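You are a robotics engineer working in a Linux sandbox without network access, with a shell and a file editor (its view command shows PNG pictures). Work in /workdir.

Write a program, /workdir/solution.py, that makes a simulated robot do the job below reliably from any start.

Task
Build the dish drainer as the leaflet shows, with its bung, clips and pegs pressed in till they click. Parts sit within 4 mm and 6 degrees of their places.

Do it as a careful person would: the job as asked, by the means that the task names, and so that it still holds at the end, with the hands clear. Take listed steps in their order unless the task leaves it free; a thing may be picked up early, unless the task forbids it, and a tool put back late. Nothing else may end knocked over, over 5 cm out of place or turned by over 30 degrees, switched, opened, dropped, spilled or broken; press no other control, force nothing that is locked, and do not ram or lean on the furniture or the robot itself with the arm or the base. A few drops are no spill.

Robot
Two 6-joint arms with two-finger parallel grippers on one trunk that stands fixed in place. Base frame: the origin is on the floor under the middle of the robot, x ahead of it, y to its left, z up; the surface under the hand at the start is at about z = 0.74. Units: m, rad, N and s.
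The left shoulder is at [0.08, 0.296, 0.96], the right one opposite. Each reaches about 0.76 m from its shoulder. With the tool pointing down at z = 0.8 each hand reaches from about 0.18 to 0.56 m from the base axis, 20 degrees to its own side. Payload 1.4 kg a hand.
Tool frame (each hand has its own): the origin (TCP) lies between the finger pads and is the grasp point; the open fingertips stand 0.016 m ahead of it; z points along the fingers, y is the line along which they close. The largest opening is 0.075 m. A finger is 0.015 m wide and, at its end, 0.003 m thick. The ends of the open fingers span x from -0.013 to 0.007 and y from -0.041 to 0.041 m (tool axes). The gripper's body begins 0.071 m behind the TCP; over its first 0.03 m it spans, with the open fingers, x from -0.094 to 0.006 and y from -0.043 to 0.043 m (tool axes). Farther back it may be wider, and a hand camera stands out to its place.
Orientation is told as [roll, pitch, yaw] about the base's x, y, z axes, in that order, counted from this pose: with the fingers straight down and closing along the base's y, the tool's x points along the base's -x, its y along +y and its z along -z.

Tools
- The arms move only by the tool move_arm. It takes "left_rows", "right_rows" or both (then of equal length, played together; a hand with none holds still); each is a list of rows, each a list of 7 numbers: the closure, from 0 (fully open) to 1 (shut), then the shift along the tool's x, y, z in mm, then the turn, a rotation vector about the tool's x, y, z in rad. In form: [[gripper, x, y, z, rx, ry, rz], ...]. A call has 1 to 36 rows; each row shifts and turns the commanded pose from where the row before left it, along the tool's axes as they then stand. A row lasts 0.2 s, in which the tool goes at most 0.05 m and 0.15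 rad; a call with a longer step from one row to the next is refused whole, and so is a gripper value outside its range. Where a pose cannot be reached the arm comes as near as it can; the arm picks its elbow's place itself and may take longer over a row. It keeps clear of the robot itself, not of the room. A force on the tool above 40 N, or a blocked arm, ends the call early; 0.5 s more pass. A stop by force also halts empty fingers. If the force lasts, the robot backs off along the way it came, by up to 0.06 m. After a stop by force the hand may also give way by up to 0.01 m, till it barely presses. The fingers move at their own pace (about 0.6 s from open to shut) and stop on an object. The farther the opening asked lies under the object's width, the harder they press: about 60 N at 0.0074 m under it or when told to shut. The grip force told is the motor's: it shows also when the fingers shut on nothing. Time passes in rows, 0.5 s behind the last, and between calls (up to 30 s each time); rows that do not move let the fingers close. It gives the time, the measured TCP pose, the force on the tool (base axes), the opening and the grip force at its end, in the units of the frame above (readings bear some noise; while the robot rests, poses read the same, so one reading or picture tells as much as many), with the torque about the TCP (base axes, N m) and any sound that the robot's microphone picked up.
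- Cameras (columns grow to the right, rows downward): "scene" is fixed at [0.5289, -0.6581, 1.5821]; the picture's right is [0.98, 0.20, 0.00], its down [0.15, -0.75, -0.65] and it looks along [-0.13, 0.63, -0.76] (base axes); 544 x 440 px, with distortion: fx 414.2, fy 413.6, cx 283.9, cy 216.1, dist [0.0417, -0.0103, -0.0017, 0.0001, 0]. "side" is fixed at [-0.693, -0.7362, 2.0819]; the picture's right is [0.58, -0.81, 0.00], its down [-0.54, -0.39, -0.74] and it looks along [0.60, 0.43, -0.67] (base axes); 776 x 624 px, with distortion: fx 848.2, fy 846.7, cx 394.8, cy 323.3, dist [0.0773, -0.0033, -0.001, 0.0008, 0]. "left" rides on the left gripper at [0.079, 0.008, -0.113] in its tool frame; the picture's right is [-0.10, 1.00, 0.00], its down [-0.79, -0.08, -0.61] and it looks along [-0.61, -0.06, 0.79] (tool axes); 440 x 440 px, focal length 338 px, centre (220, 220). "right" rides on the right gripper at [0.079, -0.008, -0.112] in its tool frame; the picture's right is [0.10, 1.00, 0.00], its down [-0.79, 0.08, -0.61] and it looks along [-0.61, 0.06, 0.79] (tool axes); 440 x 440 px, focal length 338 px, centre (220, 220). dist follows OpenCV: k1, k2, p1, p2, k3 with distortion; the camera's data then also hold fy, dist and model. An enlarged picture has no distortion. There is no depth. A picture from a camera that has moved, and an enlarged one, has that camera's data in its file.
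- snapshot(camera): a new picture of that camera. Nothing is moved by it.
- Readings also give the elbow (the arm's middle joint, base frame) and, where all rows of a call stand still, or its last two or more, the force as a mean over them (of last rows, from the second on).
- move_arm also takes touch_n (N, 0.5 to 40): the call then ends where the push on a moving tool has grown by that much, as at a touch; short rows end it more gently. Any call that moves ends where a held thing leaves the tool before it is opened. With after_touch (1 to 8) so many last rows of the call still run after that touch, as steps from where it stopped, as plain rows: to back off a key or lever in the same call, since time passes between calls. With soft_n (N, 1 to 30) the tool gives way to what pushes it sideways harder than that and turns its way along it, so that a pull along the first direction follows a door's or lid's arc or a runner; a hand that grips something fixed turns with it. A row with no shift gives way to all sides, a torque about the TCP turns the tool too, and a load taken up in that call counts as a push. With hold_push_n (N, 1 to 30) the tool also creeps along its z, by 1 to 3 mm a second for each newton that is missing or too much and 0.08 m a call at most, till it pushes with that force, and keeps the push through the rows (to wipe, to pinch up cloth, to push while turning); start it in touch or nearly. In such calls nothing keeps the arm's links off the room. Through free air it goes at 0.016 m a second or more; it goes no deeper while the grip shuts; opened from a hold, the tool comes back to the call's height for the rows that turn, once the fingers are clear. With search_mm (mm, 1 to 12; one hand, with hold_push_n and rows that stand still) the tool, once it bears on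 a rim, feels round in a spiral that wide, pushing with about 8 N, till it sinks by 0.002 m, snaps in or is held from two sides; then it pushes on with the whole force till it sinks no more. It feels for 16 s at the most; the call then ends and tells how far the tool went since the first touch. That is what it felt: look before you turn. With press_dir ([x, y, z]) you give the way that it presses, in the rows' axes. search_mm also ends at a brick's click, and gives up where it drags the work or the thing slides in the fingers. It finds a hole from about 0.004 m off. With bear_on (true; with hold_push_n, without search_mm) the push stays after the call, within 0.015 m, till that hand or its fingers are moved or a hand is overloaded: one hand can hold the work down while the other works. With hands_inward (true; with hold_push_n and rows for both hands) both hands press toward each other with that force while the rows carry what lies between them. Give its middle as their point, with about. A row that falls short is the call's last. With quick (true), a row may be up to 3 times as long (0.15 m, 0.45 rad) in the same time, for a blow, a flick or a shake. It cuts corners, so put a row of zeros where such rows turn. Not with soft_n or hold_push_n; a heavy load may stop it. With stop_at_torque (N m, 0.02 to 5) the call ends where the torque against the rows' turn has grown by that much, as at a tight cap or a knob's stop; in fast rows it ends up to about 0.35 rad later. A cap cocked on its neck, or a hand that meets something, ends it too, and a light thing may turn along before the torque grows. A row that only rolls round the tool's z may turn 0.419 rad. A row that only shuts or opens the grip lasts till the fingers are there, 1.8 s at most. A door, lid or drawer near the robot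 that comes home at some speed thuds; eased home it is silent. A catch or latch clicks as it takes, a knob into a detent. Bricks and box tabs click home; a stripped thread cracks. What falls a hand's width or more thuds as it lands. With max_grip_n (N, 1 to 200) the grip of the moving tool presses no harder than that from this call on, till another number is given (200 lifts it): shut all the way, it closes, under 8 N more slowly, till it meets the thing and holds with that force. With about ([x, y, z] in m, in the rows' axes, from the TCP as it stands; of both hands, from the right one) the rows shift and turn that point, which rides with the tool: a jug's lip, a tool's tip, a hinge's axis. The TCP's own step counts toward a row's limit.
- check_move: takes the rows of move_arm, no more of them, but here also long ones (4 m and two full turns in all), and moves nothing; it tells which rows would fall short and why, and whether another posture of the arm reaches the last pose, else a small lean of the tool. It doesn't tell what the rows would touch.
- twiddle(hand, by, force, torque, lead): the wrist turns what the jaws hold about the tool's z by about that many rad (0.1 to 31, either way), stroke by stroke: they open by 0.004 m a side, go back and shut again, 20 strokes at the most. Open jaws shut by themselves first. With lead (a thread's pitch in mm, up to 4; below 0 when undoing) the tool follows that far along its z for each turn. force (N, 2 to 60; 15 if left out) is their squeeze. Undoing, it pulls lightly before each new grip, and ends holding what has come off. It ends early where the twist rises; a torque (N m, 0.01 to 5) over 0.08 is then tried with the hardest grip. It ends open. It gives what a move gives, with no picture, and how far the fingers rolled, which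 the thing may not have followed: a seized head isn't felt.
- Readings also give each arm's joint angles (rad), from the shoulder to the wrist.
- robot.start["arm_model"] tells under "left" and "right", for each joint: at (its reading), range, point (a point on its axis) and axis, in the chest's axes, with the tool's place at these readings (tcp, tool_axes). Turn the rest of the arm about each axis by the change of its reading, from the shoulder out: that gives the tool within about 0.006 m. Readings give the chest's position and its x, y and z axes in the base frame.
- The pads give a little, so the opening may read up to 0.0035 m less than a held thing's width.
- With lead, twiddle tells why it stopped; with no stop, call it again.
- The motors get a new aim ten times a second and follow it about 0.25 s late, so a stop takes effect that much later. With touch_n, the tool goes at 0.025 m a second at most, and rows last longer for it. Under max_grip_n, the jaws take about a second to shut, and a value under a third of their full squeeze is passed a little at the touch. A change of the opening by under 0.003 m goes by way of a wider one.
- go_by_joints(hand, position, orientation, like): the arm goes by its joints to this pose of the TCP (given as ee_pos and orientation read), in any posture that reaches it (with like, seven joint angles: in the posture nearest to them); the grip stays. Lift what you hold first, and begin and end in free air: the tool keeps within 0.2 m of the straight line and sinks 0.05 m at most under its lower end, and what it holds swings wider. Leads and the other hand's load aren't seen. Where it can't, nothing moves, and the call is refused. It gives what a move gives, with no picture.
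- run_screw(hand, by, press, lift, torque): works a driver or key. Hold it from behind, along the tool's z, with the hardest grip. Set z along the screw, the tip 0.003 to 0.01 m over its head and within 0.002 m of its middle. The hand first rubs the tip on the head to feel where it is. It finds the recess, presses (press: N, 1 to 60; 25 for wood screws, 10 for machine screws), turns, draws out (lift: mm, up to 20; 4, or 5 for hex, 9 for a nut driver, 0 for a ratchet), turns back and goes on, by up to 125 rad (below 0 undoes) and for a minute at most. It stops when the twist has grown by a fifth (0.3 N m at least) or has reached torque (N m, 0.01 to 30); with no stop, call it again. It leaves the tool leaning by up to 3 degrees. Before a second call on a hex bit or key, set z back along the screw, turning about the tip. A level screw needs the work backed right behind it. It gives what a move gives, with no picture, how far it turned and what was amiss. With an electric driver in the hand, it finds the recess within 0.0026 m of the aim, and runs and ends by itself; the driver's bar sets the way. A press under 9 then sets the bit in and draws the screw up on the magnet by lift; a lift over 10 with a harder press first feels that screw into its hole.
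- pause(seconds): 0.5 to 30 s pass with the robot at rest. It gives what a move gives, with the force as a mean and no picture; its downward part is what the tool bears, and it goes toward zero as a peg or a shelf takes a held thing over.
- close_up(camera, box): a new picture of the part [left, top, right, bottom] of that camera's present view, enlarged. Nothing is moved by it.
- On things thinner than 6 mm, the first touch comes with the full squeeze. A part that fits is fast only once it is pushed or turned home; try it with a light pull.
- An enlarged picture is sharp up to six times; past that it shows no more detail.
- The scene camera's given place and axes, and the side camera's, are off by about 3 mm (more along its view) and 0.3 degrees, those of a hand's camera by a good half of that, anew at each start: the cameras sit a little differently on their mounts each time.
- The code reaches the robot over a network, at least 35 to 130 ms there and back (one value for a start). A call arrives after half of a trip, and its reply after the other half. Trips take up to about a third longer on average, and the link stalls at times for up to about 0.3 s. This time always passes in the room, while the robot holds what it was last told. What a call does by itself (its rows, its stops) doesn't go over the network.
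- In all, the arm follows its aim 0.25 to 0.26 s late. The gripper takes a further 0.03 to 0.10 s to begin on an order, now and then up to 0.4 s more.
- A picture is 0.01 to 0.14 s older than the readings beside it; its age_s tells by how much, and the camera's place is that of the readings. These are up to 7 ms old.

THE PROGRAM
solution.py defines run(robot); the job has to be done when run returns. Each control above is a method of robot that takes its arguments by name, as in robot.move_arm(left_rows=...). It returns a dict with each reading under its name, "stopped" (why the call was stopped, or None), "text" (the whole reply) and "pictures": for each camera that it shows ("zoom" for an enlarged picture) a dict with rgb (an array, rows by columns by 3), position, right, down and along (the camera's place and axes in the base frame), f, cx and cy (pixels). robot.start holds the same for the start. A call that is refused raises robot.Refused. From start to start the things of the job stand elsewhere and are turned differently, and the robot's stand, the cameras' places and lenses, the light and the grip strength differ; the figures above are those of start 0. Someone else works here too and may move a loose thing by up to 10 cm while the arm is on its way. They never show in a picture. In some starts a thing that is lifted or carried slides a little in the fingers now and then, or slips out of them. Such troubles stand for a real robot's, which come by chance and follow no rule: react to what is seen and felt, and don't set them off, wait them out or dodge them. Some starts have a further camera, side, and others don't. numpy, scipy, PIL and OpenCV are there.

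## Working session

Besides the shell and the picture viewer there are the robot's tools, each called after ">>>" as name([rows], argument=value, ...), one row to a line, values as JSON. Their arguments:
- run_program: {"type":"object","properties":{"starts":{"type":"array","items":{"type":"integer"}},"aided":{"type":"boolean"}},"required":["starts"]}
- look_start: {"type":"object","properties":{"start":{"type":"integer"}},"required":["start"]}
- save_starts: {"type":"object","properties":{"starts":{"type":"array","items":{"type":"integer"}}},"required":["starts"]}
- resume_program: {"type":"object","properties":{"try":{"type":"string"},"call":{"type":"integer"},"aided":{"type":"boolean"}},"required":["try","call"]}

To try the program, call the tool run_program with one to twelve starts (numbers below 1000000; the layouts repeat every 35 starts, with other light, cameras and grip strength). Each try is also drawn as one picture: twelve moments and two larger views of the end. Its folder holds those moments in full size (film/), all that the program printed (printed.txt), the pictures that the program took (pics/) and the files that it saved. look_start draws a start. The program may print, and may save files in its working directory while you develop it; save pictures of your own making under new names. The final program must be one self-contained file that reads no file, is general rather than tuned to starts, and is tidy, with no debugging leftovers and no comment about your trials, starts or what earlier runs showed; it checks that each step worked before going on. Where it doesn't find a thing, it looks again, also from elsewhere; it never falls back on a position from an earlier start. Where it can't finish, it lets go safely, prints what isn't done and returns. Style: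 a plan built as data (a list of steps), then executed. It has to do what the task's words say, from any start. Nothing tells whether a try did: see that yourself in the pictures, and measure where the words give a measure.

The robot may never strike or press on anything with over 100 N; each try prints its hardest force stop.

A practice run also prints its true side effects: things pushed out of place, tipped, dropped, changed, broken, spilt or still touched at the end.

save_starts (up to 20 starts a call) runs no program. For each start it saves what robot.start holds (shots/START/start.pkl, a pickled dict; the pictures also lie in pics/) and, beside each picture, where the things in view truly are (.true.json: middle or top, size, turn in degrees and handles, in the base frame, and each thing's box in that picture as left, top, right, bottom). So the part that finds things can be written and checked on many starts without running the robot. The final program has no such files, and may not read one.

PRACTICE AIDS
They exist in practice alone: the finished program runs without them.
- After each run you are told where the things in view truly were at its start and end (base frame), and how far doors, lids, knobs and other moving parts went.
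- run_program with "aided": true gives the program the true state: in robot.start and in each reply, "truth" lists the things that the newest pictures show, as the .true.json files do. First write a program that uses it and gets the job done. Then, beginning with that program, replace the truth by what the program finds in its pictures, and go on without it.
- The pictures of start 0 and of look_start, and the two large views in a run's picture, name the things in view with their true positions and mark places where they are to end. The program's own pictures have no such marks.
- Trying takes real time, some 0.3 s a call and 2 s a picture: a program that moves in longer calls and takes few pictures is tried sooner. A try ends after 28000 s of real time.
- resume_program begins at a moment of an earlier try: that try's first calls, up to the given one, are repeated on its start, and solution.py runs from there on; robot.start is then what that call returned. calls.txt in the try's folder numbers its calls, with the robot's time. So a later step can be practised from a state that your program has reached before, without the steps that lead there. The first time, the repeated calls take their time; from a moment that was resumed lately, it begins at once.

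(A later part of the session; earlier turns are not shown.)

```bash
cd /workdir; cat src/a_math.py src/b_geom.py src/c_parts.py src/c_qkinds.py
```

```text
import itertools
import re
from dataclasses import dataclass, field, replace
from functools import cached_property

import cv2
import numpy as np
from scipy.spatial import ConvexHull
from scipy.spatial.transform import Rotation

MM = 1e-3
DEG = np.pi / 180
X, Y, Z = np.eye(3)
HANDS = ("left", "right")
FINGERS_DOWN = np.diag([-1.0, 1.0, -1.0])


# ---------------------------------------------------------------- poses

def unit(v):
    return v / np.maximum(np.linalg.norm(v, axis=-1, keepdims=True), 1e-12)


def rot(vector):
    return Rotation.from_rotvec(vector).as_matrix()


def rotvec(matrix):
    return Rotation.from_matrix(matrix).as_rotvec()


def pose(place=(0, 0, 0), turn=np.eye(3)):
    """A 4 x 4 pose, or a stack of them."""
    place, turn = np.asarray(place, float), np.asarray(turn, float)
    out = np.zeros(np.broadcast_shapes(place.shape[:-1], turn.shape[:-2]) + (4, 4))
    out[..., :3, :3], out[..., :3, 3], out[..., 3, 3] = turn, place, 1
    return out


def at_mm(x, y, z):
    return pose(np.array([x, y, z]) * MM)


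def inverse(p):
    back = np.swapaxes(p[..., :3, :3], -1, -2)
    return pose(-(back @ p[..., :3, 3:])[..., 0], back)


def apply(p, points):
    return points @ np.swapaxes(p[..., :3, :3], -1, -2) + p[..., None, :3, 3]


def shifted(p, step):
    return pose(p[..., :3, 3] + step, p[..., :3, :3])


def nudged(p, twist):
    """The pose after a small shift and turn given in its own axes."""
    return p @ pose(twist[:3], rot(twist[3:]))


def difference(a, b):
    """The twist in a's axes that takes a to b."""
    d = inverse(a) @ b
    return np.r_[d[:3, 3], rotvec(d[:3, :3])]


def blend(a, b, share):
    return nudged(a, difference(a, b) * share)


def carry_twist(p):
    """Maps a twist in the axes of pose p to one in the axes of p's parent."""
    out = np.zeros((6, 6))
    out[:3, :3] = out[3:, 3:] = p[:3, :3]
    out[:3, 3:] = np.cross(p[:3, 3], p[:3, :3].T).T
    return out


def spread(shift_mm, turn_deg):
    """A twist covariance from standard deviations."""
    return np.diag(np.r_[np.ones(3) * shift_mm * MM, np.ones(3) * turn_deg * DEG] ** 2)


def level(x, y, z=0.0, yaw=0.0):
    return pose((x, y, z), rot(Z * yaw))


def distance(a, b):
    return np.linalg.norm(a[..., :3, 3] - b[..., :3, 3], axis=-1)


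def angle(a, b):
    return np.arccos(np.clip(((a[..., :3, :3] * b[..., :3, :3]).sum((-1, -2)) - 1) / 2, -1, 1))


def heading(p):
    return np.arctan2(p[1, 0], p[0, 0])


# ---------------------------------------------------------------- arm kinematics

class Kinematics:
    """Six joints: a swivel, three parallel pitch joints, a wrist swing and a roll."""

    JOINTS = [0, 1, 3, 4, 5, 6]

    def __init__(self, model, chest):
        self.zero = np.array(model["at"])[self.JOINTS]
        self.limits = np.array(model["range"])[self.JOINTS]
        self.points = apply(chest, np.array(model["point"])[self.JOINTS])
        self.axes = unit(np.array(model["axis"])[self.JOINTS] @ chest[:3, :3].T)
        self.tool = chest @ pose(model["tcp"], rot(rotvec(np.array(model["tool_axes"]).T)))
        self.base = self.points[0]
        self.signs = np.sign([self.axes[0] @ Z, self.axes[4] @ np.cross(self.tool[:3, 2], self.axes[1]),
                              self.axes[5] @ self.tool[:3, 2]])
        self.wrist = self.points[5] + self.axes[5] * ((self.points[4] - self.points[5]) @ self.axes[5])
        self.wrist_in_tool = apply(inverse(self.tool), self.wrist[None])[0]
        radial = np.cross(self.axes[1], Z)
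        self.flat = [(p - self.base) @ (radial + 1j * Z) for p in (*self.points[1:4], self.wrist)]
        self.angles0 = self._angles(self.tool)[0]

    def _angles(self, tool):
        """Swivel, summed pitch, swing and roll of tool poses, and the wrist in the arm's plane."""
        wrist = tool[..., :3, :3] @ self.wrist_in_tool + tool[..., :3, 3] - self.base
        radial = unit(wrist * [1, 1, 0])
        across = np.cross(Z, radial)
        along, tool_x, tool_y = tool[..., :3, 2], tool[..., :3, 0], tool[..., :3, 1]
        swing_axis = unit(np.cross(along, across))

        def dot(a, b):
            return (a * b).sum(-1)

        angles = np.stack([np.arctan2(radial[..., 1], radial[..., 0]),
                           np.arctan2(-swing_axis[..., 2], dot(swing_axis, radial)),
                           np.arcsin(np.clip(dot(along, across), -1, 1)),
                           np.arctan2(dot(swing_axis, tool_y), -dot(swing_axis, tool_x))], -1)
        return angles, dot(wrist, radial) + 1j * wrist[..., 2]

    def solve(self, tool):
        """Joint angles for tool poses; the elbow comes out straight where a pose is too far away."""
        angles, wrist = self._angles(tool)
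        swivel, pitch, swing, roll = np.moveaxis(angles - self.angles0, -1, 0)
        shoulder, elbow, knuckle, wrist0 = self.flat
        reach = wrist - (wrist0 - knuckle) * np.exp(-1j * pitch) - shoulder
        upper, fore = elbow - shoulder, knuckle - elbow
        cosine = (abs(reach) ** 2 - abs(upper) ** 2 - abs(fore) ** 2) / (2 * abs(upper) * abs(fore))
        second = np.arccos(np.clip(cosine, -1, 1)) + np.angle(fore / upper)
        first = -np.angle(reach / (upper + fore * np.exp(-1j * second)))
        return self.zero + np.stack([self.signs[0] * swivel, first, second, pitch - first - second,
                                     self.signs[1] * swing, self.signs[2] * roll], -1)

    def room(self, q):
        """How far (rad) postures stay from the joints' limits and from a stretched elbow."""
        shoulder, elbow, knuckle, _ = self.flat
        bend = q[..., 2] - self.zero[2] - np.angle((knuckle - elbow) / (elbow - shoulder))
        return np.minimum(np.minimum(q - self.limits[:, 0], self.limits[:, 1] - q).min(-1), bend - 0.3)

    def links(self, q):
        """How each link has moved from the model's own posture."""
        q, out = np.asarray(q, float), []
        for i in range(6):
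            turn = rot((q[..., i] - self.zero[i])[..., None] * self.axes[i])
            step = pose(self.points[i] - turn @ self.points[i], turn)
            out.append(out[-1] @ step if out else step)
        return out

    def forward(self, q):
        return self.links(q)[-1] @ self.tool

    def skeleton(self, links):
        """Shoulder, elbow, last pitch joint and wrist."""
        spots = zip(links[1:5], (*self.points[1:4], self.wrist))
        return np.stack([link[..., :3, :3] @ p + link[..., :3, 3] for link, p in spots], -2)

    def gravity(self, q):
        """The torque (N m) that the arm's own weight puts on each joint."""
        links = self.links(q)
        spots = self.skeleton(links)
        weights = [(1, 1.2, spots[..., 0:2, :].mean(-2)), (2, 0.9, spots[..., 1:3, :].mean(-2)),
                   (3, 0.45, spots[..., 3, :]), (4, 0.95, (links[-1] @ (self.tool @ [-0.042, 0, -0.112, 1]))[..., :3])]
        torques = []
        for i, link in enumerate(links):
            point, axis = (link @ np.r_[self.points[i], 1])[..., :3], link[..., :3, :3] @ self.axes[i]
            lever = sum((mass * (middle - point) for last, mass, middle in weights if last >= i), 0 * point)
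            torques.append(9.81 * (lever[..., 0] * axis[..., 1] - lever[..., 1] * axis[..., 0]))
        return np.stack(torques, -1)

    def jacobian(self, q):
        """Twist in tool axes for each joint."""
        links = self.links(q)
        back = inverse(links[-1] @ self.tool)
        columns = []
        for link, point, axis in zip(links, self.points, self.axes):
            seen = back @ link
            turned = seen[:3, :3] @ axis
            columns.append(np.r_[np.cross(apply(seen, point[None])[0], turned), turned])
        return np.array(columns).T


# ---------------------------------------------------------------- shapes

COLOURS = {
    "table": (105, 128, 98), "plastic": (190, 180, 168), "hole": (75, 70, 65), "brown": (112, 88, 68),
    "wood": (165, 120, 75), "black": (42, 39, 38), "steel": (125, 120, 114), "blue": (25, 75, 135),
    "robot": (38, 35, 33), "paper": (200, 192, 182),
}


def boxed(points, low, high):
    """The indices of the points that lie in a box."""
    x, y, z = points.T
    return np.flatnonzero((x > low[0]) & (x < high[0]) & (y > low[1]) & (y < high[1]) & (z > low[2]) & (z < high[2]))


class Solid:
    """A convex piece, from its corners in mm."""

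    def __init__(self, corners, colour):
        self.corners = np.array(corners, float) * MM
        self.material, self.colour = colour, np.array(COLOURS[colour], float)
        hull = ConvexHull(self.corners)
        self.triangles = hull.simplices
        self.planes = hull.equations[np.unique(hull.equations.round(5) + 0.0, axis=0, return_index=True)[1]]
        self.low, self.high = self.corners.min(0), self.corners.max(0)
        normals = hull.equations[:, :3]
        self.edges = [(np.delete(hull.simplices[i], k), normals[i], normals[j])
                      for i, row in enumerate(hull.neighbors) for k, j in enumerate(row)
                      if i < j and normals[i] @ normals[j] < 0.9999]


class Shape:
    """A rigid thing made of convex pieces."""

    def __init__(self, solids, grain=3):
        self.solids, self.grain = solids, grain * MM
        self.corners = np.vstack([s.corners for s in solids])
        firsts = np.cumsum([0] + [len(s.corners) for s in solids])
        self.ends = np.array([e[0] + first for s, first in zip(solids, firsts) for e in s.edges])
        self.faces = np.array([e[1:] for s in solids for e in s.edges])
        self.sharp = (self.faces[:, 0] * self.faces[:, 1]).sum(1) < 0.8
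        self.low, self.high = self.corners.min(0), self.corners.max(0)
        self.middle = (self.low + self.high) / 2
        self.frame = np.array(list(itertools.product(*zip(self.low, self.high))))

    @cached_property
    def skin(self):
        """Points all over its faces, about a grain apart."""
        step = self.grain
        points = []
        for a, b, c in np.vstack([s.corners[s.triangles] for s in self.solids]):
            a, b, c = np.roll([a, b, c], -np.linalg.norm([b - c, c - a, a - b], axis=1).argmin(), 0)
            down, over = (np.linspace(0, 1, int(np.linalg.norm(v) / step * 1.5) + 2) for v in (b - a, c - b))
            points.append((a + down[:, None, None] * (b - a + over[:, None] * (c - b))).reshape(-1, 3))
        points = np.vstack([self.corners] + points)
        cells = np.floor((points - self.low) / step).astype(int) @ [1, 1 << 12, 1 << 24]
        return points[np.unique(cells, return_index=True)[1]]

    def distance(self, points, within):
        """How far points (in its own axes) are from it, a little underrated and capped."""
        out = np.full(len(points), within)
        near = boxed(points, self.low - within, self.high + within)
        for s in self.solids if len(near) else ():
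            inside = near[boxed(points[near], s.low - within, s.high + within)]
            gaps = (s.planes[:, :3] @ points[inside].T + s.planes[:, 3:]).max(0)
            out[inside] = np.minimum(out[inside], gaps)
        return out


def box(xs, ys, zs, colour):
    return Solid(list(itertools.product(xs, ys, zs)), colour)


def about(middle, size):
    return middle - size / 2, middle + size / 2


def turned(profile, colour, centre=(0, 0, 0), axis=Z, sides=24):
    """A convex body of revolution from (place along the axis, diameter) pairs."""
    u = unit(np.cross(axis, X if abs(axis[0]) < 0.9 else Y))
    angles = np.arange(sides)[:, None] * 2 * np.pi / sides
    ring = np.cos(angles) * u + np.sin(angles) * np.cross(axis, u)
    return Solid(np.vstack([centre + axis * h + (ring * d / 2 if d else 0) for h, d in profile]), colour)


def bar(a, b, radius, colour):
    """A blunt rod round the stretch from a to b."""
    length = np.linalg.norm(b - a)
    profile = [(-radius, radius), (-radius / 2, 2 * radius), (length + radius / 2, 2 * radius), (length + radius, radius)]
    return turned(profile, colour, a, unit(b - a), sides=8)


def walls(middle, inner, thick, zs, colour):
    """Four walls round a rectangular opening."""
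    (x0, x1), (y0, y1) = about(middle[0], inner[0]), about(middle[1], inner[1])
    return [box((x0 - thick, x1 + thick), ys, zs, colour) for ys in ((y0 - thick, y0), (y1, y1 + thick))] + \
           [box(xs, (y0, y1), zs, colour) for xs in ((x0 - thick, x0), (x1, x1 + thick))]


def socket(x, y, zs, outer, inner, colour):
    return [turned([(zs[0], outer), (zs[1], outer)], colour, (x, y, 0)),
            turned([(zs[0], 0), (zs[1] + 0.02, inner)], "hole", (x, y, 0))]


# ---------------------------------------------------------------- the kit, in mm
# Each part has its origin at the middle of its foot and lies as in the finished drainer:
# x from the low end of the sides to the high end, y from the pegs to the pot.

FLOOR = 5
SLOT_Y, SLOT_TOP = 105, 26
SOCKET_Y, SOCKET_XS, SOCKET_TOP = -147.1, (75, 25, -25, -75), 17.7
DRAIN_X, DRAIN_TOP = -45, 10.8
POCKET_Y, POCKET_TOP = 145.1, 19.2
LOW_NOTCHES, LOW_BED, LOW_TOP = (1, -25, -51, -77), 36.6, 49.4
HIGH_NOTCHES, HIGH_BED, HIGH_TOP = (78.2, 54.2, 30.2), 107, 120
CLIP_LEG, PEG_SHANK = 9.5, 11
BOARD, CRADLE_ROD_Z = 8, 21
HOLDER_SLOTS, HOLDER_PEGS, HOLDER_PEG_Y, HOLDER_DIVIDER = (65, 0), (82.5, 27.5, -27.5, -82.5), -70, (-160, -60)


def comb(ends, notches, bed, top):
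    """The teeth of a side, their corners chamfered."""
    marks = [ends[0], *(x for notch in sorted(notches) for x in about(notch, 11)), ends[1]]
    return [Solid([(x, y, z) for y in (-3.8, 3.8) for x, z in
                   ((a, bed), (b, bed), (a, top - 1.6), (b, top - 1.6),
                    (a + 1.6 * (a != ends[0]), top), (b - 1.6 * (b != ends[1]), top))], "brown")
            for a, b in zip(marks[::2], marks[1::2])]


def clip(length, leg_x):
    return [box(about(0, length), (-7.3, 7.3), (CLIP_LEG, 17.2), "black")] + \
           [box(about(x, 8.7), (side * 4.4, side * 7.3), (0, CLIP_LEG), "black") for x in (-leg_x, leg_x) for side in (-1, 1)]


def handle():
    path = [(29, 17.2, 0)] + [(17 + 12 * np.cos(a), 31.4 + 12 * np.sin(a), a) for a in np.linspace(0, np.pi / 2, 4)]
    path += [(-x, z, np.pi - a) for x, z, a in path[::-1]]
    angles = np.arange(12)[:, None] * np.pi / 6
    rings = [(x, 0, z) + 4.9 * (np.cos(angles) * (np.cos(a), 0, np.sin(a)) + np.sin(angles) * Y) for x, z, a in path]
    return [Solid(np.vstack(pair), "black") for pair in zip(rings, rings[1:])]


TRAY = Shape([box((-105, 105), (-176.1, 176.1), (2.6, FLOOR), "plastic"),
              *walls((0, 0), (204, 346.2), 3, (FLOOR, 13.5), "plastic"),
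              *(w for y in (SLOT_Y, -SLOT_Y) for w in walls((0, y), (181.2, 9.1), 4.6, (FLOOR, SLOT_TOP), "plastic")),
              *(s for x in SOCKET_XS for s in socket(x, SOCKET_Y, (FLOOR, SOCKET_TOP), 19.5, 8.6, "plastic")),
              *socket(DRAIN_X, 0, (FLOOR, DRAIN_TOP), 29.7, 16.3, "plastic"),
              *walls((0, POCKET_Y), (97.5, 47.6), 2.8, (FLOOR, POCKET_TOP), "plastic")], 4)
HOLDER = Shape([box((-199, 102), (-100, 90), (0, BOARD), "wood"),
                *(w for y in HOLDER_SLOTS for w in walls((0, y), (182, 9.5), 4.7, (BOARD, 22.6), "wood")),
                *(turned([(BOARD, 21.6), (21, 21.6)], "wood", (x, HOLDER_PEG_Y, 0)) for x in HOLDER_PEGS),
                *walls(HOLDER_DIVIDER, (4.5, 41), 3.5, (BOARD, 23), "wood")], 5)
CRADLE = Shape([box((-147.3, 147.3), (-80, 80), (0, BOARD), "wood"),
                *(box((-145, 145), about(y, 10), (BOARD, 16.5), "wood") for y in (-70, 70)),
                *(box(np.clip(about(x, 26), -145, 145), about(y, 10), (16.5, 23.5), "wood")
                  for x in range(-140, 141, 40) for y in (-70, 70))], 5)
SIDE = Shape([box((-90, 90), (-3.8, 3.8), (0, LOW_BED), "brown"), box((18.2, 90), (-3.8, 3.8), (LOW_BED, HIGH_BED), "brown"),
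              *comb((-90, 18.2), LOW_NOTCHES, LOW_BED, LOW_TOP), *comb((18.2, 90), HIGH_NOTCHES, HIGH_BED, HIGH_TOP)])
ROD = Shape([turned([(-110.5, 10), (110.5, 10)], "steel", axis=Y),
             *(turned([(end * 110.5, 13), (end * 115.5, 13)], "black", axis=Y) for end in (-1, 1))])
LONG_CLIP = Shape(clip(104, 26))
HANDLE_CLIP = Shape(clip(72, 12) + handle())
BUNG = Shape([turned([(0, 16), (6.2, 16)], "blue"), turned([(6.2, 26), (9, 26)], "blue"),
              turned([(9, 12), (23, 12), (24, 10)], "blue")])
PEG = Shape([turned([(0, 7.6), (PEG_SHANK, 7.6)], "brown"), turned([(PEG_SHANK, 15.9), (14.5, 15.9)], "brown"),
             turned([(14.5, 11.6), (98.4, 11.6), (103, 7)], "brown")])
POT = Shape([box((-48, 48), (-23, 23), (0, 3), "plastic"), *walls((0, 0), (90.2, 40.2), 2.9, (3, 84.5), "plastic"),
             *(box((a * 2.2, a * 5.9), (b * 16.3, b * 20.1), (3, 80.7), "plastic") for a in (-1, 1) for b in (-1, 1))])
DIVIDER = Shape([box((-1.5, 1.5), (-19.5, 19.5), (0, 100), "black")])


# ---------------------------------------------------------------- the gripper, in tool axes

def finger(side):
    """A finger, its pad lying in the plane y = 0."""
    tip, knee, root, top = ([(x, side * y, z) for x in xs for y in ys] for z, xs, ys in (
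        (16, (-6.5, 6.2), (0, 2.7)), (-7.5, (-27, 6.2), (0.4, 6.3)),
        (-50.5, (-68, 6.6), (4.4, 23.6)), (-58, (-74, 6.6), (4.4, 24))))
    return Shape([Solid(tip + knee, "robot"), Solid(knee + root, "robot"), Solid(root + top, "robot"),
                  box((-97, -60), (side * 4, side * 24), (-67, -50), "robot"),
                  box((-94, 6.6), (-side * 38, side * 24), (-68, -58), "robot")])


FINGERS = {side: finger(side) for side in (-1, 1)}
PALM = Shape([box((-94, 6), (-43, 43), (-85, -68), "robot"), box((-95, -75), (-15, 15), (-107, -84), "robot"),
              turned([(-85, 58), (-200, 58)], "robot", (-44, 0, 0), sides=12)], 8)
HAND_CAMERA = Shape([box((72, 101), (-21, 21), (-136, -107), "robot"), box((-20, 80), (-12, 12), (-135, -112), "robot")], 8)


# ---------------------------------------------------------------- the surroundings

TABLE_Z = 0.74
TABLE = Shape([box((-1500, 1500), (-1500, 1500), (-40, 0), "table")])
LEAFLET = Shape([Solid([(x + t, y, z) for x, z in ((0, 0), (153, 260)) for y in (-207, 207) for t in (0, 3)], "plastic"),
                 box((3, 190), (-205, 205), (0, 1), "plastic")], 8)
BEAM = Shape([box((-65, 164.5), (-433, 433), (797, 859), "black")], 7)
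POSTS = Shape([turned([(859, 70), (1600, 70)], "robot", (-45, 0, 0), sides=8),
               *(turned([(859, 116), (965, 116)], "robot", (60, y, 0), sides=12) for y in (-300, 300))], 15)
WALL = Shape([box((-400, 900), (45, 50), (700, 1400), "robot"), box((-400, 650), (-50, 50), (1140, 1260), "robot")], 20)

# ---------------------------------------------------------------- kinds of things and ways to hold them

PAD = at_mm(0, 0, 9)


@dataclass
class Grip:
    place: np.ndarray  # the tool's pose in the part's axes
    width: float
    cost: float
    skew: float = 0.0  # the angle between the pads and the faces that they close on


def grips(spots, closing, width, tilts, skews=(0,), both_ways=False):
    """Grips from above with the pads at (x, y, z, cost) spots, leaning about the line along which they close."""
    return [Grip(at_mm(x, y, z) @ pose(turn=np.c_[np.cross(way, -Z), way, -Z] @ rot(X * skew * DEG) @ rot(-Y * tilt * DEG))
                 @ inverse(PAD), width * MM, cost + (skew / 20) ** 2, skew * DEG)
            for x, y, z, cost in spots for tilt in tilts for skew in skews for way in (closing, -closing)[:1 + both_ways]]


def turns(axis, step):
    return pose(turn=rot(np.arange(0, 360, step)[:, None] * DEG * axis))


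@dataclass(eq=False)
class Kind:
    name: str
    shape: Shape
    colour: str
    count: int = 1
    twins: np.ndarray = field(default_factory=lambda: turns(Z, 360))  # the turns that leave it looking the same
    grips: list = field(default_factory=list)
    axis: np.ndarray = None  # if it is round
    sunk: float = 0.0  # how deep it sits in its seat
    slant: tuple = (0, 0)  # tilts (degrees) that dip its foot into the seat along x and y; below 0 if it hooks over it
    rough: list = field(default_factory=list)  # grips that only do for fetching it from an awkward place

    @property
    def standing(self):
        """The height of its origin when it stands on the table."""
        return max(0.0, -self.shape.low[2])

    @property
    def good_fit(self):
        """The share of its outline that has to show in a picture; steel mirrors what lies round it."""
        return 0.3 if self.colour == "steel" else 0.42

    @property
    def straddles(self):
        return self.name.endswith("clip")

    def slants(self):
        """The ways in which it can be drawn into its seat, each with the shift and tilt to start from."""
        along, across = self.slant
        ways = [unit(np.array([x, y, 0])) for x in ((-1, 1) if along else (0,)) for y in (-1, 1)]
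        return [(way, np.r_[-1.7 * MM * way, np.sign(way[[1, 0]]) * [-across * DEG, along * DEG], 0]) for way in ways]

    @property
    def stands(self):
        return self.name not in ("divider", "peg")

    @property
    def foot(self):
        """Two points far apart that tell whether it is in its seat."""
        half = self.shape.high * (X, Y)[self.shape.high[:2].argmax()]
        return np.array([half, -half])


TILTS = (-25, -12, 0, 10, 20, 30, 40, 50, 60)
SKEWS = (-36, -27, -18, -9, 0, 9, 18, 27, 36)
KINDS = {kind.name: kind for kind in (
    Kind("beam", BEAM, "black"),
    Kind("tray", TRAY, "plastic"),
    Kind("leaflet", LEAFLET, "plastic"),
    Kind("holder", HOLDER, "wood"),
    Kind("cradle", CRADLE, "wood", 1, turns(Z, 180)),
    Kind("side", SIDE, "brown", 2, sunk=21 * MM, slant=(1.2, 8),
         grips=grips([(30, 0, 94, 0), (42, 0, 100, 0.2), (30, 0, 75, 0.2), (0, 0, 33, 0.6), (-35, 0, 33, 3), (72, 0, 97, 2.5)],
                     Y, 8, TILTS, both_ways=True)),
    Kind("peg", PEG, "brown", 4, turns(Z, 15), axis=Z, sunk=11 * MM, slant=(8, 8),
         grips=grips([(0, 0, 80, 0), (0, 0, 60, 0.1)], Y, 12, TILTS)),
    Kind("divider", DIVIDER, "black", 1, turns(Z, 180), sunk=81 * MM, slant=(10, 5),
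         grips=grips([(0, y, z, abs(y) / 60 + (z < 90) / 3) for y in (0, -13, 13) for z in (94, 68, 48, 32)],
                     X, 3, (-60, -50, -38, *TILTS, 70)) + grips([(0, 0, 94.5, 1.5)], Y, 39, TILTS)),
    Kind("pot", POT, "plastic", 1, turns(Z, 180), sunk=14 * MM, slant=(2, 4),
         grips=grips([(0, 0, 70, 0), (25, 0, 70, 0.5), (-25, 0, 70, 0.5)], Y, 46, TILTS)
         + grips([(x, 21.5, 73, 1) for x in (-26, 26)], Y, 2.9, TILTS[:-3], both_ways=True)
         + grips([(46.5, 0, 73, 1.2)], X, 2.9, TILTS[:-3], both_ways=True),
         rough=grips([(x, 0, 76, 0) for x in (-36, 0, 36)], Y, 46, TILTS[2::2], SKEWS[2:-2:2])
         + grips([(x, 21.5, 77, 1) for x in (-30, 30)], Y, 2.9, TILTS[::2], SKEWS, True)
         + grips([(46.5, 0, 77, 1)], X, 2.9, TILTS[::2], SKEWS, True)),
    Kind("bung", BUNG, "blue", 1, turns(Z, 15), axis=Z, sunk=6 * MM, slant=(6, 6),
         grips=grips([(0, 0, 19, 0)], Y, 12, TILTS[1:4]) + grips([(0, 0, 21.5, 0.2)], Y, 12, TILTS),
         rough=grips([(0, 0, 21.5, 0)], Y, 12, TILTS, SKEWS)),
    Kind("handle clip", HANDLE_CLIP, "black", 2, turns(Z, 180), sunk=9 * MM, slant=(0, -12),
         grips=grips([(0, 0, 18, 0), (0, 0, 20, 0.3), (12, 0, 19, 0.5), (-12, 0, 19, 0.5)], Y, 14.6, TILTS),
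         rough=grips([(0, 0, 43.4, 0), (-22, 0, 42, 0.4), (22, 0, 42, 0.4), (-29, 0, 32, 0.7), (29, 0, 32, 0.7)], Y, 9.8, TILTS[::2], SKEWS)),
    Kind("long clip", LONG_CLIP, "black", 2, turns(Z, 180), sunk=9 * MM, slant=(0, -12),
         grips=grips([(0, 0, 17, 0), (0, 0, 19, 0.3), (20, 0, 18, 0.6), (-20, 0, 18, 0.6)], Y, 14.6, TILTS),
         rough=grips([(x, 0, 14, abs(x) / 80) for x in (-42, 0, 42)], Y, 14.6, TILTS[::2], SKEWS)),
    Kind("rod", ROD, "steel", 7, (turns(Z, 180)[:, None] @ turns(Y, 6)).reshape(-1, 4, 4), axis=Y, sunk=13 * MM, slant=(0, -2.5),
         grips=grips([(0, y, 1.5, (y / 40) ** 2) for y in (0, -20, 20, -40, 40)], X, 10, (-30, -15, 0, 15, 30, 45)),
         rough=grips([(0, y, z, (y / 70) ** 2 + (z - 1.5) ** 2 / 3) for y in (-99, -80, -55, 0, 55, 80, 99) for z in (1.5, 3, 4.3, 5.3)],
                     X, 10, (-30, -15, 0, 14, 26, 36, 45))),
)}
```

```bash
cd /workdir; cat src/d_vision.py src/d_wfind.py src/e_belief.py
```

```text
# ---------------------------------------------------------------- seeing known shapes in a picture

class View:
    """A picture without distortion, and the pinhole camera that took it."""

    def __init__(self, image, f, centre, place):
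        self.image, self.f, self.centre, self.place = image, f, np.array(centre, float), place
        self.size = np.array(image.shape[1::-1])

    @classmethod
    def of(cls, picture):
        image, f, centre = picture["rgb"].astype(np.float32), picture["f"], (picture["cx"], picture["cy"])
        if "dist" in picture:
            lens = np.array([[f, 0, centre[0] - 0.5], [0, picture.get("fy", f), centre[1] - 0.5], [0, 0, 1]])
            plain = lens.copy()
            plain[1, 1] = f
            image = cv2.undistort(image, lens, np.array(picture["dist"], float), None, plain)
        axes = rot(rotvec(np.c_[picture["right"], picture["down"], picture["along"]]))
        return cls(image, f, centre, pose(picture["position"], axes))

    def shrunk(self, times):
        if times == 1:
            return self
        width, height = self.size // times
        image = cv2.resize(self.image[:height * times, :width * times], (width, height), interpolation=cv2.INTER_AREA)
        return View(image, self.f / times, self.centre / times, self.place)

    def project(self, points):
        """Pixels of points given in the camera's axes."""
        return points[..., :2] / np.maximum(points[..., 2:], 1e-3) * self.f + self.centre

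    def rays(self, pixels):
        return np.c_[(pixels - self.centre) / self.f, np.ones(len(pixels))]

    def holds(self, pixels, margin=0):
        return ((pixels > margin) & (pixels < self.size - margin)).all(-1)

    def cast(self, scene, pixels):
        """What pixels would show of a scene of (shape, pose in the camera's axes): index, depth and normal, colour."""
        rays = self.rays(pixels)
        index, depth = np.full(len(rays), -1), np.full(len(rays), 9.0)
        normal, colour = np.zeros((len(rays), 3)), np.full((len(rays), 3), 80.0)

        def covered(corners, among):
            if corners[:, 2].min() < 0.005:
                return among[:len(among) * (corners[:, 2].max() > 0)]
            spots, mine = self.project(corners), pixels[among]
            return among[((mine >= spots.min(0) - 0.01) & (mine <= spots.max(0) + 0.01)).all(1)]

        for number, (shape, place) in enumerate(scene):
            near = covered(apply(place, shape.frame), np.arange(len(rays)))
            for solid in shape.solids if len(near) else ():
                mine = covered(apply(place, solid.corners), near)
                if not len(mine):
                    continue
                normals = solid.planes[:, :3] @ place[:3, :3].T
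                slope = rays[mine] @ normals.T
                meet = (normals @ place[:3, 3] - solid.planes[:, 3]) / np.where(slope == 0, 1e-12, slope)
                entries = np.where(slope < 0, meet, -np.inf)
                enter, leave = entries.max(1), np.where(slope >= 0, meet, np.inf).min(1)
                hit = (enter < leave) & (enter > 0) & (enter < depth[mine])
                mine = mine[hit]
                index[mine], depth[mine], colour[mine] = number, enter[hit], solid.colour
                normal[mine] = normals[entries[hit].argmax(1)]
        return index, depth, normal, colour

    def sample(self, pixels):
        spots = (pixels - 0.5).astype(np.float32)
        return cv2.remap(self.image, spots[..., 0], spots[..., 1], cv2.INTER_LINEAR, borderMode=cv2.BORDER_REPLICATE)


class Outline:
    """Points along the visible edges of a scene's first shape, and the contrast to be expected across each."""

    def __init__(self, view, scene, most=500):
        shape, place = scene[0]
        corners = apply(place, shape.corners)
        a, b = corners[shape.ends[:, 0]], corners[shape.ends[:, 1]]
        facing = (shape.faces @ place[:3, :3].T * a[:, None]).sum(2) < 0
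        drawn = np.flatnonzero(((facing[:, 0] != facing[:, 1]) | (facing.all(1) & shape.sharp))
                               & (np.minimum(a[:, 2], b[:, 2]) > 0.02))
        lengths = np.linalg.norm(view.project(a[drawn]) - view.project(b[drawn]), axis=1)
        marks = np.r_[0, np.cumsum(lengths)]
        along = np.interp(np.arange(0.5, marks[-1], max(1.5, marks[-1] / 30000)), marks, np.arange(len(marks)))
        edge, share = drawn[along.astype(int)], (along % 1)[:, None]
        points = a[edge] + share * (b - a)[edge]
        keep = np.flatnonzero(view.holds(view.project(points), 3))
        keep = keep[::max(1, len(keep) // (2 * most))]
        edge, share, points = edge[keep], share[keep], points[keep]
        pixels = view.project(points)
        across = unit(view.project(points + 1e-4 * unit(b - a)[edge]) - pixels)[:, ::-1] * [1, -1]

        probes = pixels + np.array([0, -1.2, 1.2, -4, 4])[:, None, None] * across
        index, depth, normal, colour = (v.reshape(5, len(pixels), *v.shape[1:])
                                        for v in view.cast(scene, probes.reshape(-1, 2)))
        nearer = points[:, 2] - depth
        hidden = (nearer[0] > 0.6 * MM) | ((index[1:] != 0) & (nearer[1:] > 4 * MM)).any(0)
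        off_plane = ((view.rays(probes[1]) * depth[1, :, None] - view.rays(probes[2]) * depth[2, :, None])
                     * normal[1]).sum(1)
        alike = (colour[1] == colour[2]).all(1)
        smooth = alike & ((normal[1] * normal[2]).sum(1) > 0.8) & (abs(off_plane) < 1.5 * MM)
        shade = 0.62 + 0.38 * np.clip(normal @ view.place[2, :3], -0.3, 1)
        shade *= np.where(nearer < -3 * MM, 0.88, 1)
        lit = colour * shade[..., None]
        contrast = np.linalg.norm(lit[2] - lit[1], axis=1) / (np.linalg.norm(lit[2] + lit[1], axis=1) / 2 + 40)
        shiny = (colour[1:3] == COLOURS["steel"]).all(2).any(0) & (colour[1:3].min((0, 2)) > 50)
        tint = unit(lit[2]) - unit(lit[1])
        tinted = shiny & (np.linalg.norm(tint, axis=1) > 0.08)
        contrast[shiny] = np.maximum(contrast[shiny], 0.3)
        keep = np.flatnonzero(~hidden & ~smooth & (contrast > 0.03))
        keep = keep[np.linspace(0, len(keep) - 1, min(len(keep), most)).astype(int)]

        self.view, self.count = view, len(keep)
        self.edge, self.share, self.points = edge[keep], share[keep], points[keep]
        self.pixels, self.across = pixels[keep], across[keep]
        self.change = np.where(tinted[:, None], 2 * unit(tint), unit(lit[2] - lit[1]))[keep]
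        self.doubt = np.where(shiny, 0.3, np.where(alike | (contrast < 0.2), 0.5, 0.12))[keep]
        self.weight = np.clip(contrast[keep] / 0.4, 0.25, 1) * np.where(alike[keep], 0.6, 1)
        self.own = apply(inverse(place), self.points)
        z = self.points[:, 2:]
        self.pull = np.c_[self.across, -(self.across * self.points[:, :2] / z).sum(1)] * view.f / z @ place[:3, :3]
        self.jacobian = np.c_[self.pull, np.cross(self.own, self.pull)]
        length = np.argmax(shape.high - shape.low)
        beyond = self.own[:, length] > shape.middle[length]
        self.end_weights = self.weight * abs(unit(self.pull)[:, length]) * np.array([beyond, ~beyond])
        outward = (index[1] == 0) * 1.0 - (index[2] == 0)
        self.swell = (outward * np.where(shiny, 0.5 * MM, 0.2 * MM))[keep] * view.f / z[:, 0]

    def search(self, reach):
        """Look across each point for edges: their strength (0 to 1) and exact offset, for each pixel of offset."""
        offsets = np.arange(-reach - 2, reach + 3)
        line = self.pixels[:, None] + offsets[:, None] * self.across[:, None]
        beside = self.across[:, None, ::-1] * [1, -1]
        profile = sum(self.view.sample(line + k * beside) for k in (-1.5, 0, 1.5)) / 3
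        slope = (profile[:, 2:] - profile[:, :-2]) / 2
        doubt = self.doubt[:, None]
        steep = np.maximum((slope * self.change[:, None]).sum(2), 0) * (1 - doubt)
        steep += np.linalg.norm(slope, axis=2) * doubt
        before, here, after = steep[:, :-2], steep[:, 1:-1], steep[:, 2:]
        peak = (here > before) & (here >= after) & self.view.holds(line[:, 2:-2], 2)
        sharp = np.maximum(here - 1.0, 0) / (np.linalg.norm(profile[:, 2:-2], axis=2) + 50)
        self.strength = np.where(peak, sharp ** 2 / (sharp ** 2 + 0.025 ** 2) * (0.7 + 0.3 * np.tanh(sharp * 6)), 0)
        self.offset = offsets[2:-2] + np.where(peak, (after - before) / np.maximum(4 * here - 2 * (before + after), 1e-6), 0)
        self.reach = reach

    def support(self, blur):
        """For each point and pixel of offset, how well an edge nearby would agree."""
        steps = np.arange(-self.reach, self.reach + 1)
        out = np.zeros_like(self.strength)
        for k in range(-int(2.5 * blur), int(2.5 * blur) + 1):
            gap = np.roll(self.offset, k, 1) - steps
            out = np.maximum(out, np.roll(self.strength, k, 1) * np.exp(-0.5 * (gap / blur) ** 2))
        ends = self.end_weights.sum(0)
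        weight = self.weight + ends * np.clip(0.25 * self.weight.sum() / (ends.sum() + 1e-6) - 1, 0, 4)
        return np.pad(out * weight[:, None] / weight.sum(), ((0, 0), (1, 1)))

    def match(self, moved, blur):
        """Each point's best edge near where it has moved: its offset, and its weight from 0 to 1."""
        agree = self.strength * np.exp(-0.5 * ((self.offset - moved[:, None]) / blur) ** 2)
        best = np.arange(self.count), agree.argmax(1)
        return self.offset[best], agree[best]


class Fit:
    """Where a scene's first shape is in a picture, starting from its expected pose and that pose's covariance.

    `score` tells how much of its outline lies on edges, and `ends` the same for the worse of its two ends.
    """

    REACH = 12

    def __init__(self, view, scene, covariance):
        self.shape, self.expected = scene[0]
        self.place, self.others = self.expected, scene[1:]
        self.prior = np.linalg.inv(covariance + spread(0.05, 0.03))
        self.random = np.random.default_rng(0)
        self.score, self.ends, self.count, self.surprise = 0.0, 0.0, 0, 0.0
        edges = self._outline(view)
        if edges is None:
            return
        blur = np.sqrt(np.percentile((edges.jacobian @ covariance * edges.jacobian).sum(1), 80))
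        extent = np.ptp(edges.pixels, axis=0).max()
        times = 1
        while 2.5 * blur > self.REACH * times and extent > 50 * times and times < 8:
            times *= 2
        reach = int(np.clip(3 * blur / times, 6, 2 * self.REACH))
        open_range = covariance + spread(0.05, 0.03)
        while times >= 1:
            small = view.shrunk(times)
            for coarse in (True, True, False)[0 if reach > 8 else 1:]:
                edges = self._outline(small, 250 if coarse else 500)
                if edges is None:
                    break
                edges.search(reach if coarse else 4)
                self._settle(edges, self._explore(edges, open_range) if coarse else np.zeros(6))
            else:
                loose = edges.jacobian.T @ edges.jacobian / edges.count / 1.5 ** 2
                open_range, reach = np.linalg.inv(self.prior + loose), 8
            times //= 2
        if edges is None:
            self.score, self.count = 0.0, 0
        off = difference(self.expected, self.place)
        self.surprise = np.sqrt(off @ self.prior @ off)

    def _outline(self, view, most=120):
        edges = Outline(view, [(self.shape, self.place)] + self.others, most)
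        return edges if edges.count >= 15 else None

    def _explore(self, edges, covariance):
        """Cross-entropy search for the twist that puts most edge points on edges."""
        off = difference(self.expected, self.place)
        mean, best = np.zeros(6), np.zeros(6)
        covariance = covariance * 1.5
        rows = np.arange(edges.count) * (2 * edges.reach + 3) + edges.reach + 1
        for blur, draws in ((2.5, 1500), (2.0, 700), (1.5, 400), (1.2, 400), (1.0, 300)):
            twists = mean + self.random.standard_normal((draws, 6)) @ np.linalg.cholesky(covariance).T
            twists[0], twists[1] = best, 0
            moved = np.clip(np.rint(twists @ edges.jacobian.T), -edges.reach - 1, edges.reach + 1).astype(int)
            score = edges.support(blur).ravel()[rows + moved].sum(1)
            score -= 0.004 * ((twists + off) @ self.prior * (twists + off)).sum(1)
            elite = twists[np.argsort(-score)[:25]]
            best, mean = elite[0], elite[:8].mean(0)
            covariance = np.cov(elite.T) + 0.08 * covariance
        return best

    def _settle(self, edges, twist):
        """Weighted least squares. Neighbouring points err together, and the whole silhouette may seem to swell or shrink."""
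        off = difference(self.expected, self.place)
        model_error = 0.3 * MM * edges.view.f / np.median(edges.points[:, 2])
        worth = min(40 / edges.weight.sum(), 0.3) / (0.5 ** 2 + model_error ** 2)
        swell = 0.0
        for blur in (2.0, 1.5, 1.2, 1.0, 1.0, 1.0):
            offset, agree = edges.match(edges.jacobian @ twist + swell * edges.swell, blur)
            weights = agree * edges.weight * worth
            absorbed = weights * edges.swell / (weights @ edges.swell ** 2 + 1)
            weighted = (edges.jacobian.T - np.outer(absorbed @ edges.jacobian, edges.swell)) * weights
            self.information = weighted @ edges.jacobian
            twist = np.linalg.solve(self.information + self.prior, weighted @ offset - self.prior @ off)
            swell = np.clip(absorbed @ (offset - edges.jacobian @ twist), -1.5, 1.5)
        self.gradient = weighted @ (offset - edges.jacobian @ twist)
        self.place = nudged(self.place, twist)
        self.score, self.count = agree @ edges.weight / edges.weight.sum(), edges.count
        amounts = edges.end_weights.sum(1)
        shown = amounts > max(0.15 * amounts.max(), 1)
        self.ends = min((edges.end_weights @ agree)[shown] / amounts[shown]) * (0.2 + 0.4 * shown.sum()) if shown.any() else 0.3


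# ---------------------------------------------------------------- looking for things by colour and silhouette

def colour_maps(view):
    """For each material, how well each pixel suits it (0 to 1), judged against the table's colour."""
    logs = np.log(cv2.GaussianBlur(view.image, (0, 0), 0.9) + 8)

    def features(colour):
        red, green, blue = np.moveaxis(colour, -1, 0)
        return green - (red + blue) / 2, red - blue, (red + green + blue) / 3

    def above(value, limit, width):
        return (0.5 + 0.5 * np.tanh((value - limit) / width)).astype(np.float32)

    tint, warmth, light = features(logs)
    greenish = (tint > 0.07) & (abs(warmth - 0.1) < 0.22) & (light > 3.8)
    table = np.median(logs[greenish], 0) if greenish.mean() > 0.02 else np.median(light) + np.array([0.01, 0.07, -0.08])
    tint, warmth, light = features(logs - table)
    blue = above(-warmth, 0.4, 0.12)
    green = above(tint - 0.16 * np.maximum(warmth - 0.05, 0), -0.06, 0.025) * (1 - blue)
    green *= above(light, -1.0, 0.15)
    black = above(-light, 0.15, 0.15) * above(-warmth, -0.25, 0.08) * (1 - blue) * (1 - green)
    wood = above(warmth, 0.2, 0.07) * (1 - green)
    grey = (1 - green) * (1 - blue) * above(-warmth, -0.3, 0.08)
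    return {"table": green, "blue": blue, "black": black, "wood": wood, "steel": grey,
            "brown": wood * above(-light, 0.3, 0.25), "plastic": grey * above(light, -0.7, 0.2)}


def silhouette(scene, to_pixels, size, material=None):
    """The pixels that a scene of (shape, pose) covers; `to_pixels` projects points."""
    mask = np.zeros(size[::-1], np.uint8)
    for shape, place in scene:
        for solid in (solid for solid in shape.solids if material in (None, solid.material)):
            spots = to_pixels(apply(place, solid.corners))
            hull = cv2.convexHull(np.rint(np.clip(spots - 0.5, -2e4, 2e4) * 8).astype(np.int32))
            cv2.fillConvexPoly(mask, hull, 1, shift=3)
    return mask


class Search:
    """A picture laid flat on a level plane, in which a shape's silhouette is sought."""

    def __init__(self, view, suits, middle, half, height, step):
        """`suits` runs from -1 (not its colour) through 0 (hidden) to 1."""
        self.eye, self.height, self.step = view.place[:3, 3], height, step
        self.corner, self.size = np.array(middle[:2]) - half, np.rint(2 * np.ones(2) * half / step).astype(int)
        cells = np.stack(np.meshgrid(*map(np.arange, self.size)), -1) + 0.5
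        points = np.dstack([self.corner + cells * step, np.full(self.size[::-1], height)])
        spots = (view.project(apply(inverse(view.place), points)) - 0.5).astype(np.float32)
        self.flat = cv2.remap(suits, spots[..., 0], spots[..., 1], cv2.INTER_LINEAR, borderValue=0)

    def _to_cells(self, points):
        share = (self.eye[2] - self.height) / np.maximum(self.eye[2] - points[:, 2:], 0.02)
        return (self.eye[:2] + (points[:, :2] - self.eye[:2]) * share - self.corner) / self.step

    def best(self, shape, places, reach, rim):
        """Slide each pose by up to `reach` each way; gives the best (score, pose) of each, a perfect score being 1."""
        slide, ring = int(reach / self.step) + 1, max(2, round(rim / self.step))
        found = []
        for place in places:
            spots = self._to_cells(apply(place, shape.corners))
            low = np.floor(spots.min(0)).astype(int) - ring - 1
            size = np.ceil(spots.max(0)).astype(int) + ring + 1 - low
            if size.max() > 400:
                continue
            patch = cv2.getRectSubPix(self.flat, tuple((size + 2 * slide).tolist()), tuple(low + (size - 1) / 2))
            inside = silhouette([(shape, place)], lambda points: self._to_cells(points) - low, size)
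            around = cv2.dilate(inside, np.ones((2 * ring + 1,) * 2)) - inside
            pattern = (0.6 * inside / inside.sum() - 0.4 * around / around.sum()).astype(np.float32)
            _, score, _, at = cv2.minMaxLoc(cv2.matchTemplate(patch, pattern, cv2.TM_CCORR))
            found.append((score, shifted(place, np.r_[(np.array(at) - slide) * self.step, 0])))
        return found

    def spots(self, pitch, least_area):
        """Middles of the squares that hold enough of the colour."""
        cells = max(1, round(pitch / self.step))
        area = cv2.boxFilter((self.flat > 0.2).astype(np.float32), -1, (cells * 3 // 2,) * 2, normalize=False)
        rows, columns = np.nonzero(area[cells // 2::cells, cells // 2::cells] * self.step ** 2 > least_area)
        return self.corner + (np.c_[columns, rows] * cells + cells // 2) * self.step

# ---------------------------------------------------------------- what is believed to be where

class Belief:
    """One Kalman filter over all that is known only roughly: cameras, arms and things."""

    SIZE = 260

    def __init__(self):
        self.covariance = np.zeros((self.SIZE, self.SIZE))
        self.members, self.used = [], 0

    def enrol(self, member, size):
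        self.members.append(member)
        self.used += size
        return slice(self.used - size, self.used)

    def doubt(self, frame, seen_from):
        """A frame's pose in another's axes, and its covariance."""
        relative, slope = self._relate(frame, seen_from)
        return relative, slope @ self.covariance @ slope.T

    def learn(self, frame, seen_from, measured, information, gradient=np.zeros(6)):
        """Take in a measurement of one frame's pose in another's axes."""
        relative, slope = self._relate(frame, seen_from)
        off = difference(relative, measured)
        curved = np.linalg.norm(off[3:]) * np.diag([0.2, 0.2, 0.2, 1, 1, 1]) * 0.05
        soften = np.linalg.inv(np.eye(6) + information @ curved ** 2)
        pull, information = soften @ (information @ off + gradient), soften @ information
        shared = self.covariance @ slope.T
        gain = shared @ np.linalg.inv(np.eye(6) + information @ slope @ shared)
        self.covariance -= gain @ information @ shared.T
        self.covariance = (self.covariance + self.covariance.T) / 2
        step = gain @ pull
        for member in self.members:
            member.correct(step[member.span])

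    @staticmethod
    def _relate(frame, seen_from):
        relative = inverse(seen_from.place) @ frame.place
        return relative, frame.slope() - carry_twist(inverse(relative)) @ seen_from.slope()


class Frame:
    """An uncertain pose that rides on a parent frame, or on none."""

    def __init__(self, belief, parent=None, local=np.eye(4), covariance=np.zeros((6, 6))):
        self.belief, self.span = belief, belief.enrol(self, 6)
        self.reset(parent, local, covariance)

    @property
    def place(self):
        return self.local if self.parent is None else self.parent.place @ self.local

    def slope(self):
        """How its twist depends on the filter's state."""
        out = np.zeros((6, Belief.SIZE))
        out[:, self.span] = np.eye(6)
        return out if self.parent is None else out + carry_twist(inverse(self.local)) @ self.parent.slope()

    def correct(self, step):
        self.local = nudged(self.local, step)

    def reset(self, parent, local, covariance):
        self.parent, self.local = parent, local
        self.belief.covariance[self.span] = self.belief.covariance[:, self.span] = 0
        self.loosen(covariance)

    def loosen(self, covariance):
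        self.belief.covariance[self.span, self.span] += covariance

    def rename(self, turn):
        """Give it other axes."""
        self.local, slope, covariance = self.local @ turn, carry_twist(inverse(turn)), self.belief.covariance
        covariance[self.span] = slope @ covariance[self.span]
        covariance[:, self.span] = covariance[:, self.span] @ slope.T

    def hand_to(self, parent):
        """Let it ride on another frame from now on."""
        self.local, slope = self.belief._relate(self, parent)
        self.parent, covariance = parent, self.belief.covariance
        shared = slope @ covariance
        covariance[self.span], covariance[:, self.span] = shared, shared.T
        covariance[self.span, self.span] = shared @ slope.T


class Hand:
    """Where a gripper truly is, given its motors' angles: each joint is offset, sags, and has play."""

    WANDER = np.array([0.16, 0.14, 0.14, 0.2, 0.2, 0.25]) * DEG
    OFFSET = np.array([1, 1.5, 1.5, 3, 2, 2]) * DEG
    SAG = np.array([0, 0.03, 0.05, 0.4, 0.4, 0]) * DEG
    SLACK = np.array([0, 0, 0, 0.15, 0.15, 0]) * DEG

    def __init__(self, belief, kinematics, q):
        self.belief, self.kinematics, self.span = belief, kinematics, belief.enrol(self, 24)
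        self.foot = Frame(belief, None, pose(kinematics.base))
        self.errors = np.r_[np.zeros(12), self.SAG, self.SLACK]
        self.q = q
        self.forget(1)
        self.moved(q)

    def forget(self, share):
        """Doubt what has been learnt, by a share of the doubt that there was at first."""
        doubts = np.r_[self.WANDER, self.OFFSET, self.SAG * 0.6 + 0.04 * DEG, self.SLACK * 0.7]
        self.belief.covariance[self.span, self.span] += np.diag((share * doubts) ** 2)
        self.foot.loosen(spread(8 * share, 0.6 * share))

    def _causes(self, q):
        torque = self.kinematics.gravity(q)
        return np.stack([np.ones_like(q), np.ones_like(q), torque, np.tanh(torque / 0.08)], -2)

    def _bend(self, causes):
        return (causes * self.errors.reshape(4, 6)).sum(-2)

    @property
    def stand(self):
        return self.foot.place @ pose(-self.kinematics.base)

    def true_joints(self, q):
        return q + self._bend(self._causes(q))

    def pose_at(self, q):
        return self.stand @ self.kinematics.forward(self.true_joints(q))

    def joints_for(self, places):
        """The motor angles that truly give these tool poses, and the room they leave."""
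        true = self.kinematics.solve(inverse(self.stand) @ places)
        q = true - self._bend(self._causes(true))
        q = true - self._bend(self._causes(q))
        return q, np.minimum(self.kinematics.room(q), self.kinematics.room(true) + 0.1)

    @property
    def place(self):
        if self._place is None:
            self._place = self.stand @ self.kinematics.forward(self.q + self._bend(self.causes))
        return self._place

    def slope(self):
        out = carry_twist(inverse(self.place) @ self.foot.place) @ self.foot.slope()
        jacobian = self.kinematics.jacobian(self.q + self._bend(self.causes))
        out[:, self.span] = np.hstack([jacobian * cause for cause in self.causes])
        return out

    def correct(self, step):
        self.errors, self._place = self.errors + step, None

    def moved(self, q, kept=1.0):
        """New motor angles; `kept` tells how much of the joints' present play outlasts the move."""
        kept *= np.exp(-abs(q - self.q).sum() / (60 * DEG))
        own, covariance = slice(self.span.start, self.span.start + 6), self.belief.covariance
        self.errors[:6] *= kept
        covariance[own] *= kept
        covariance[:, own] *= kept
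        covariance[own, own] += np.diag((1 - kept ** 2) * self.WANDER ** 2)
        self.q, self.causes, self._place = q, self._causes(q), None
```

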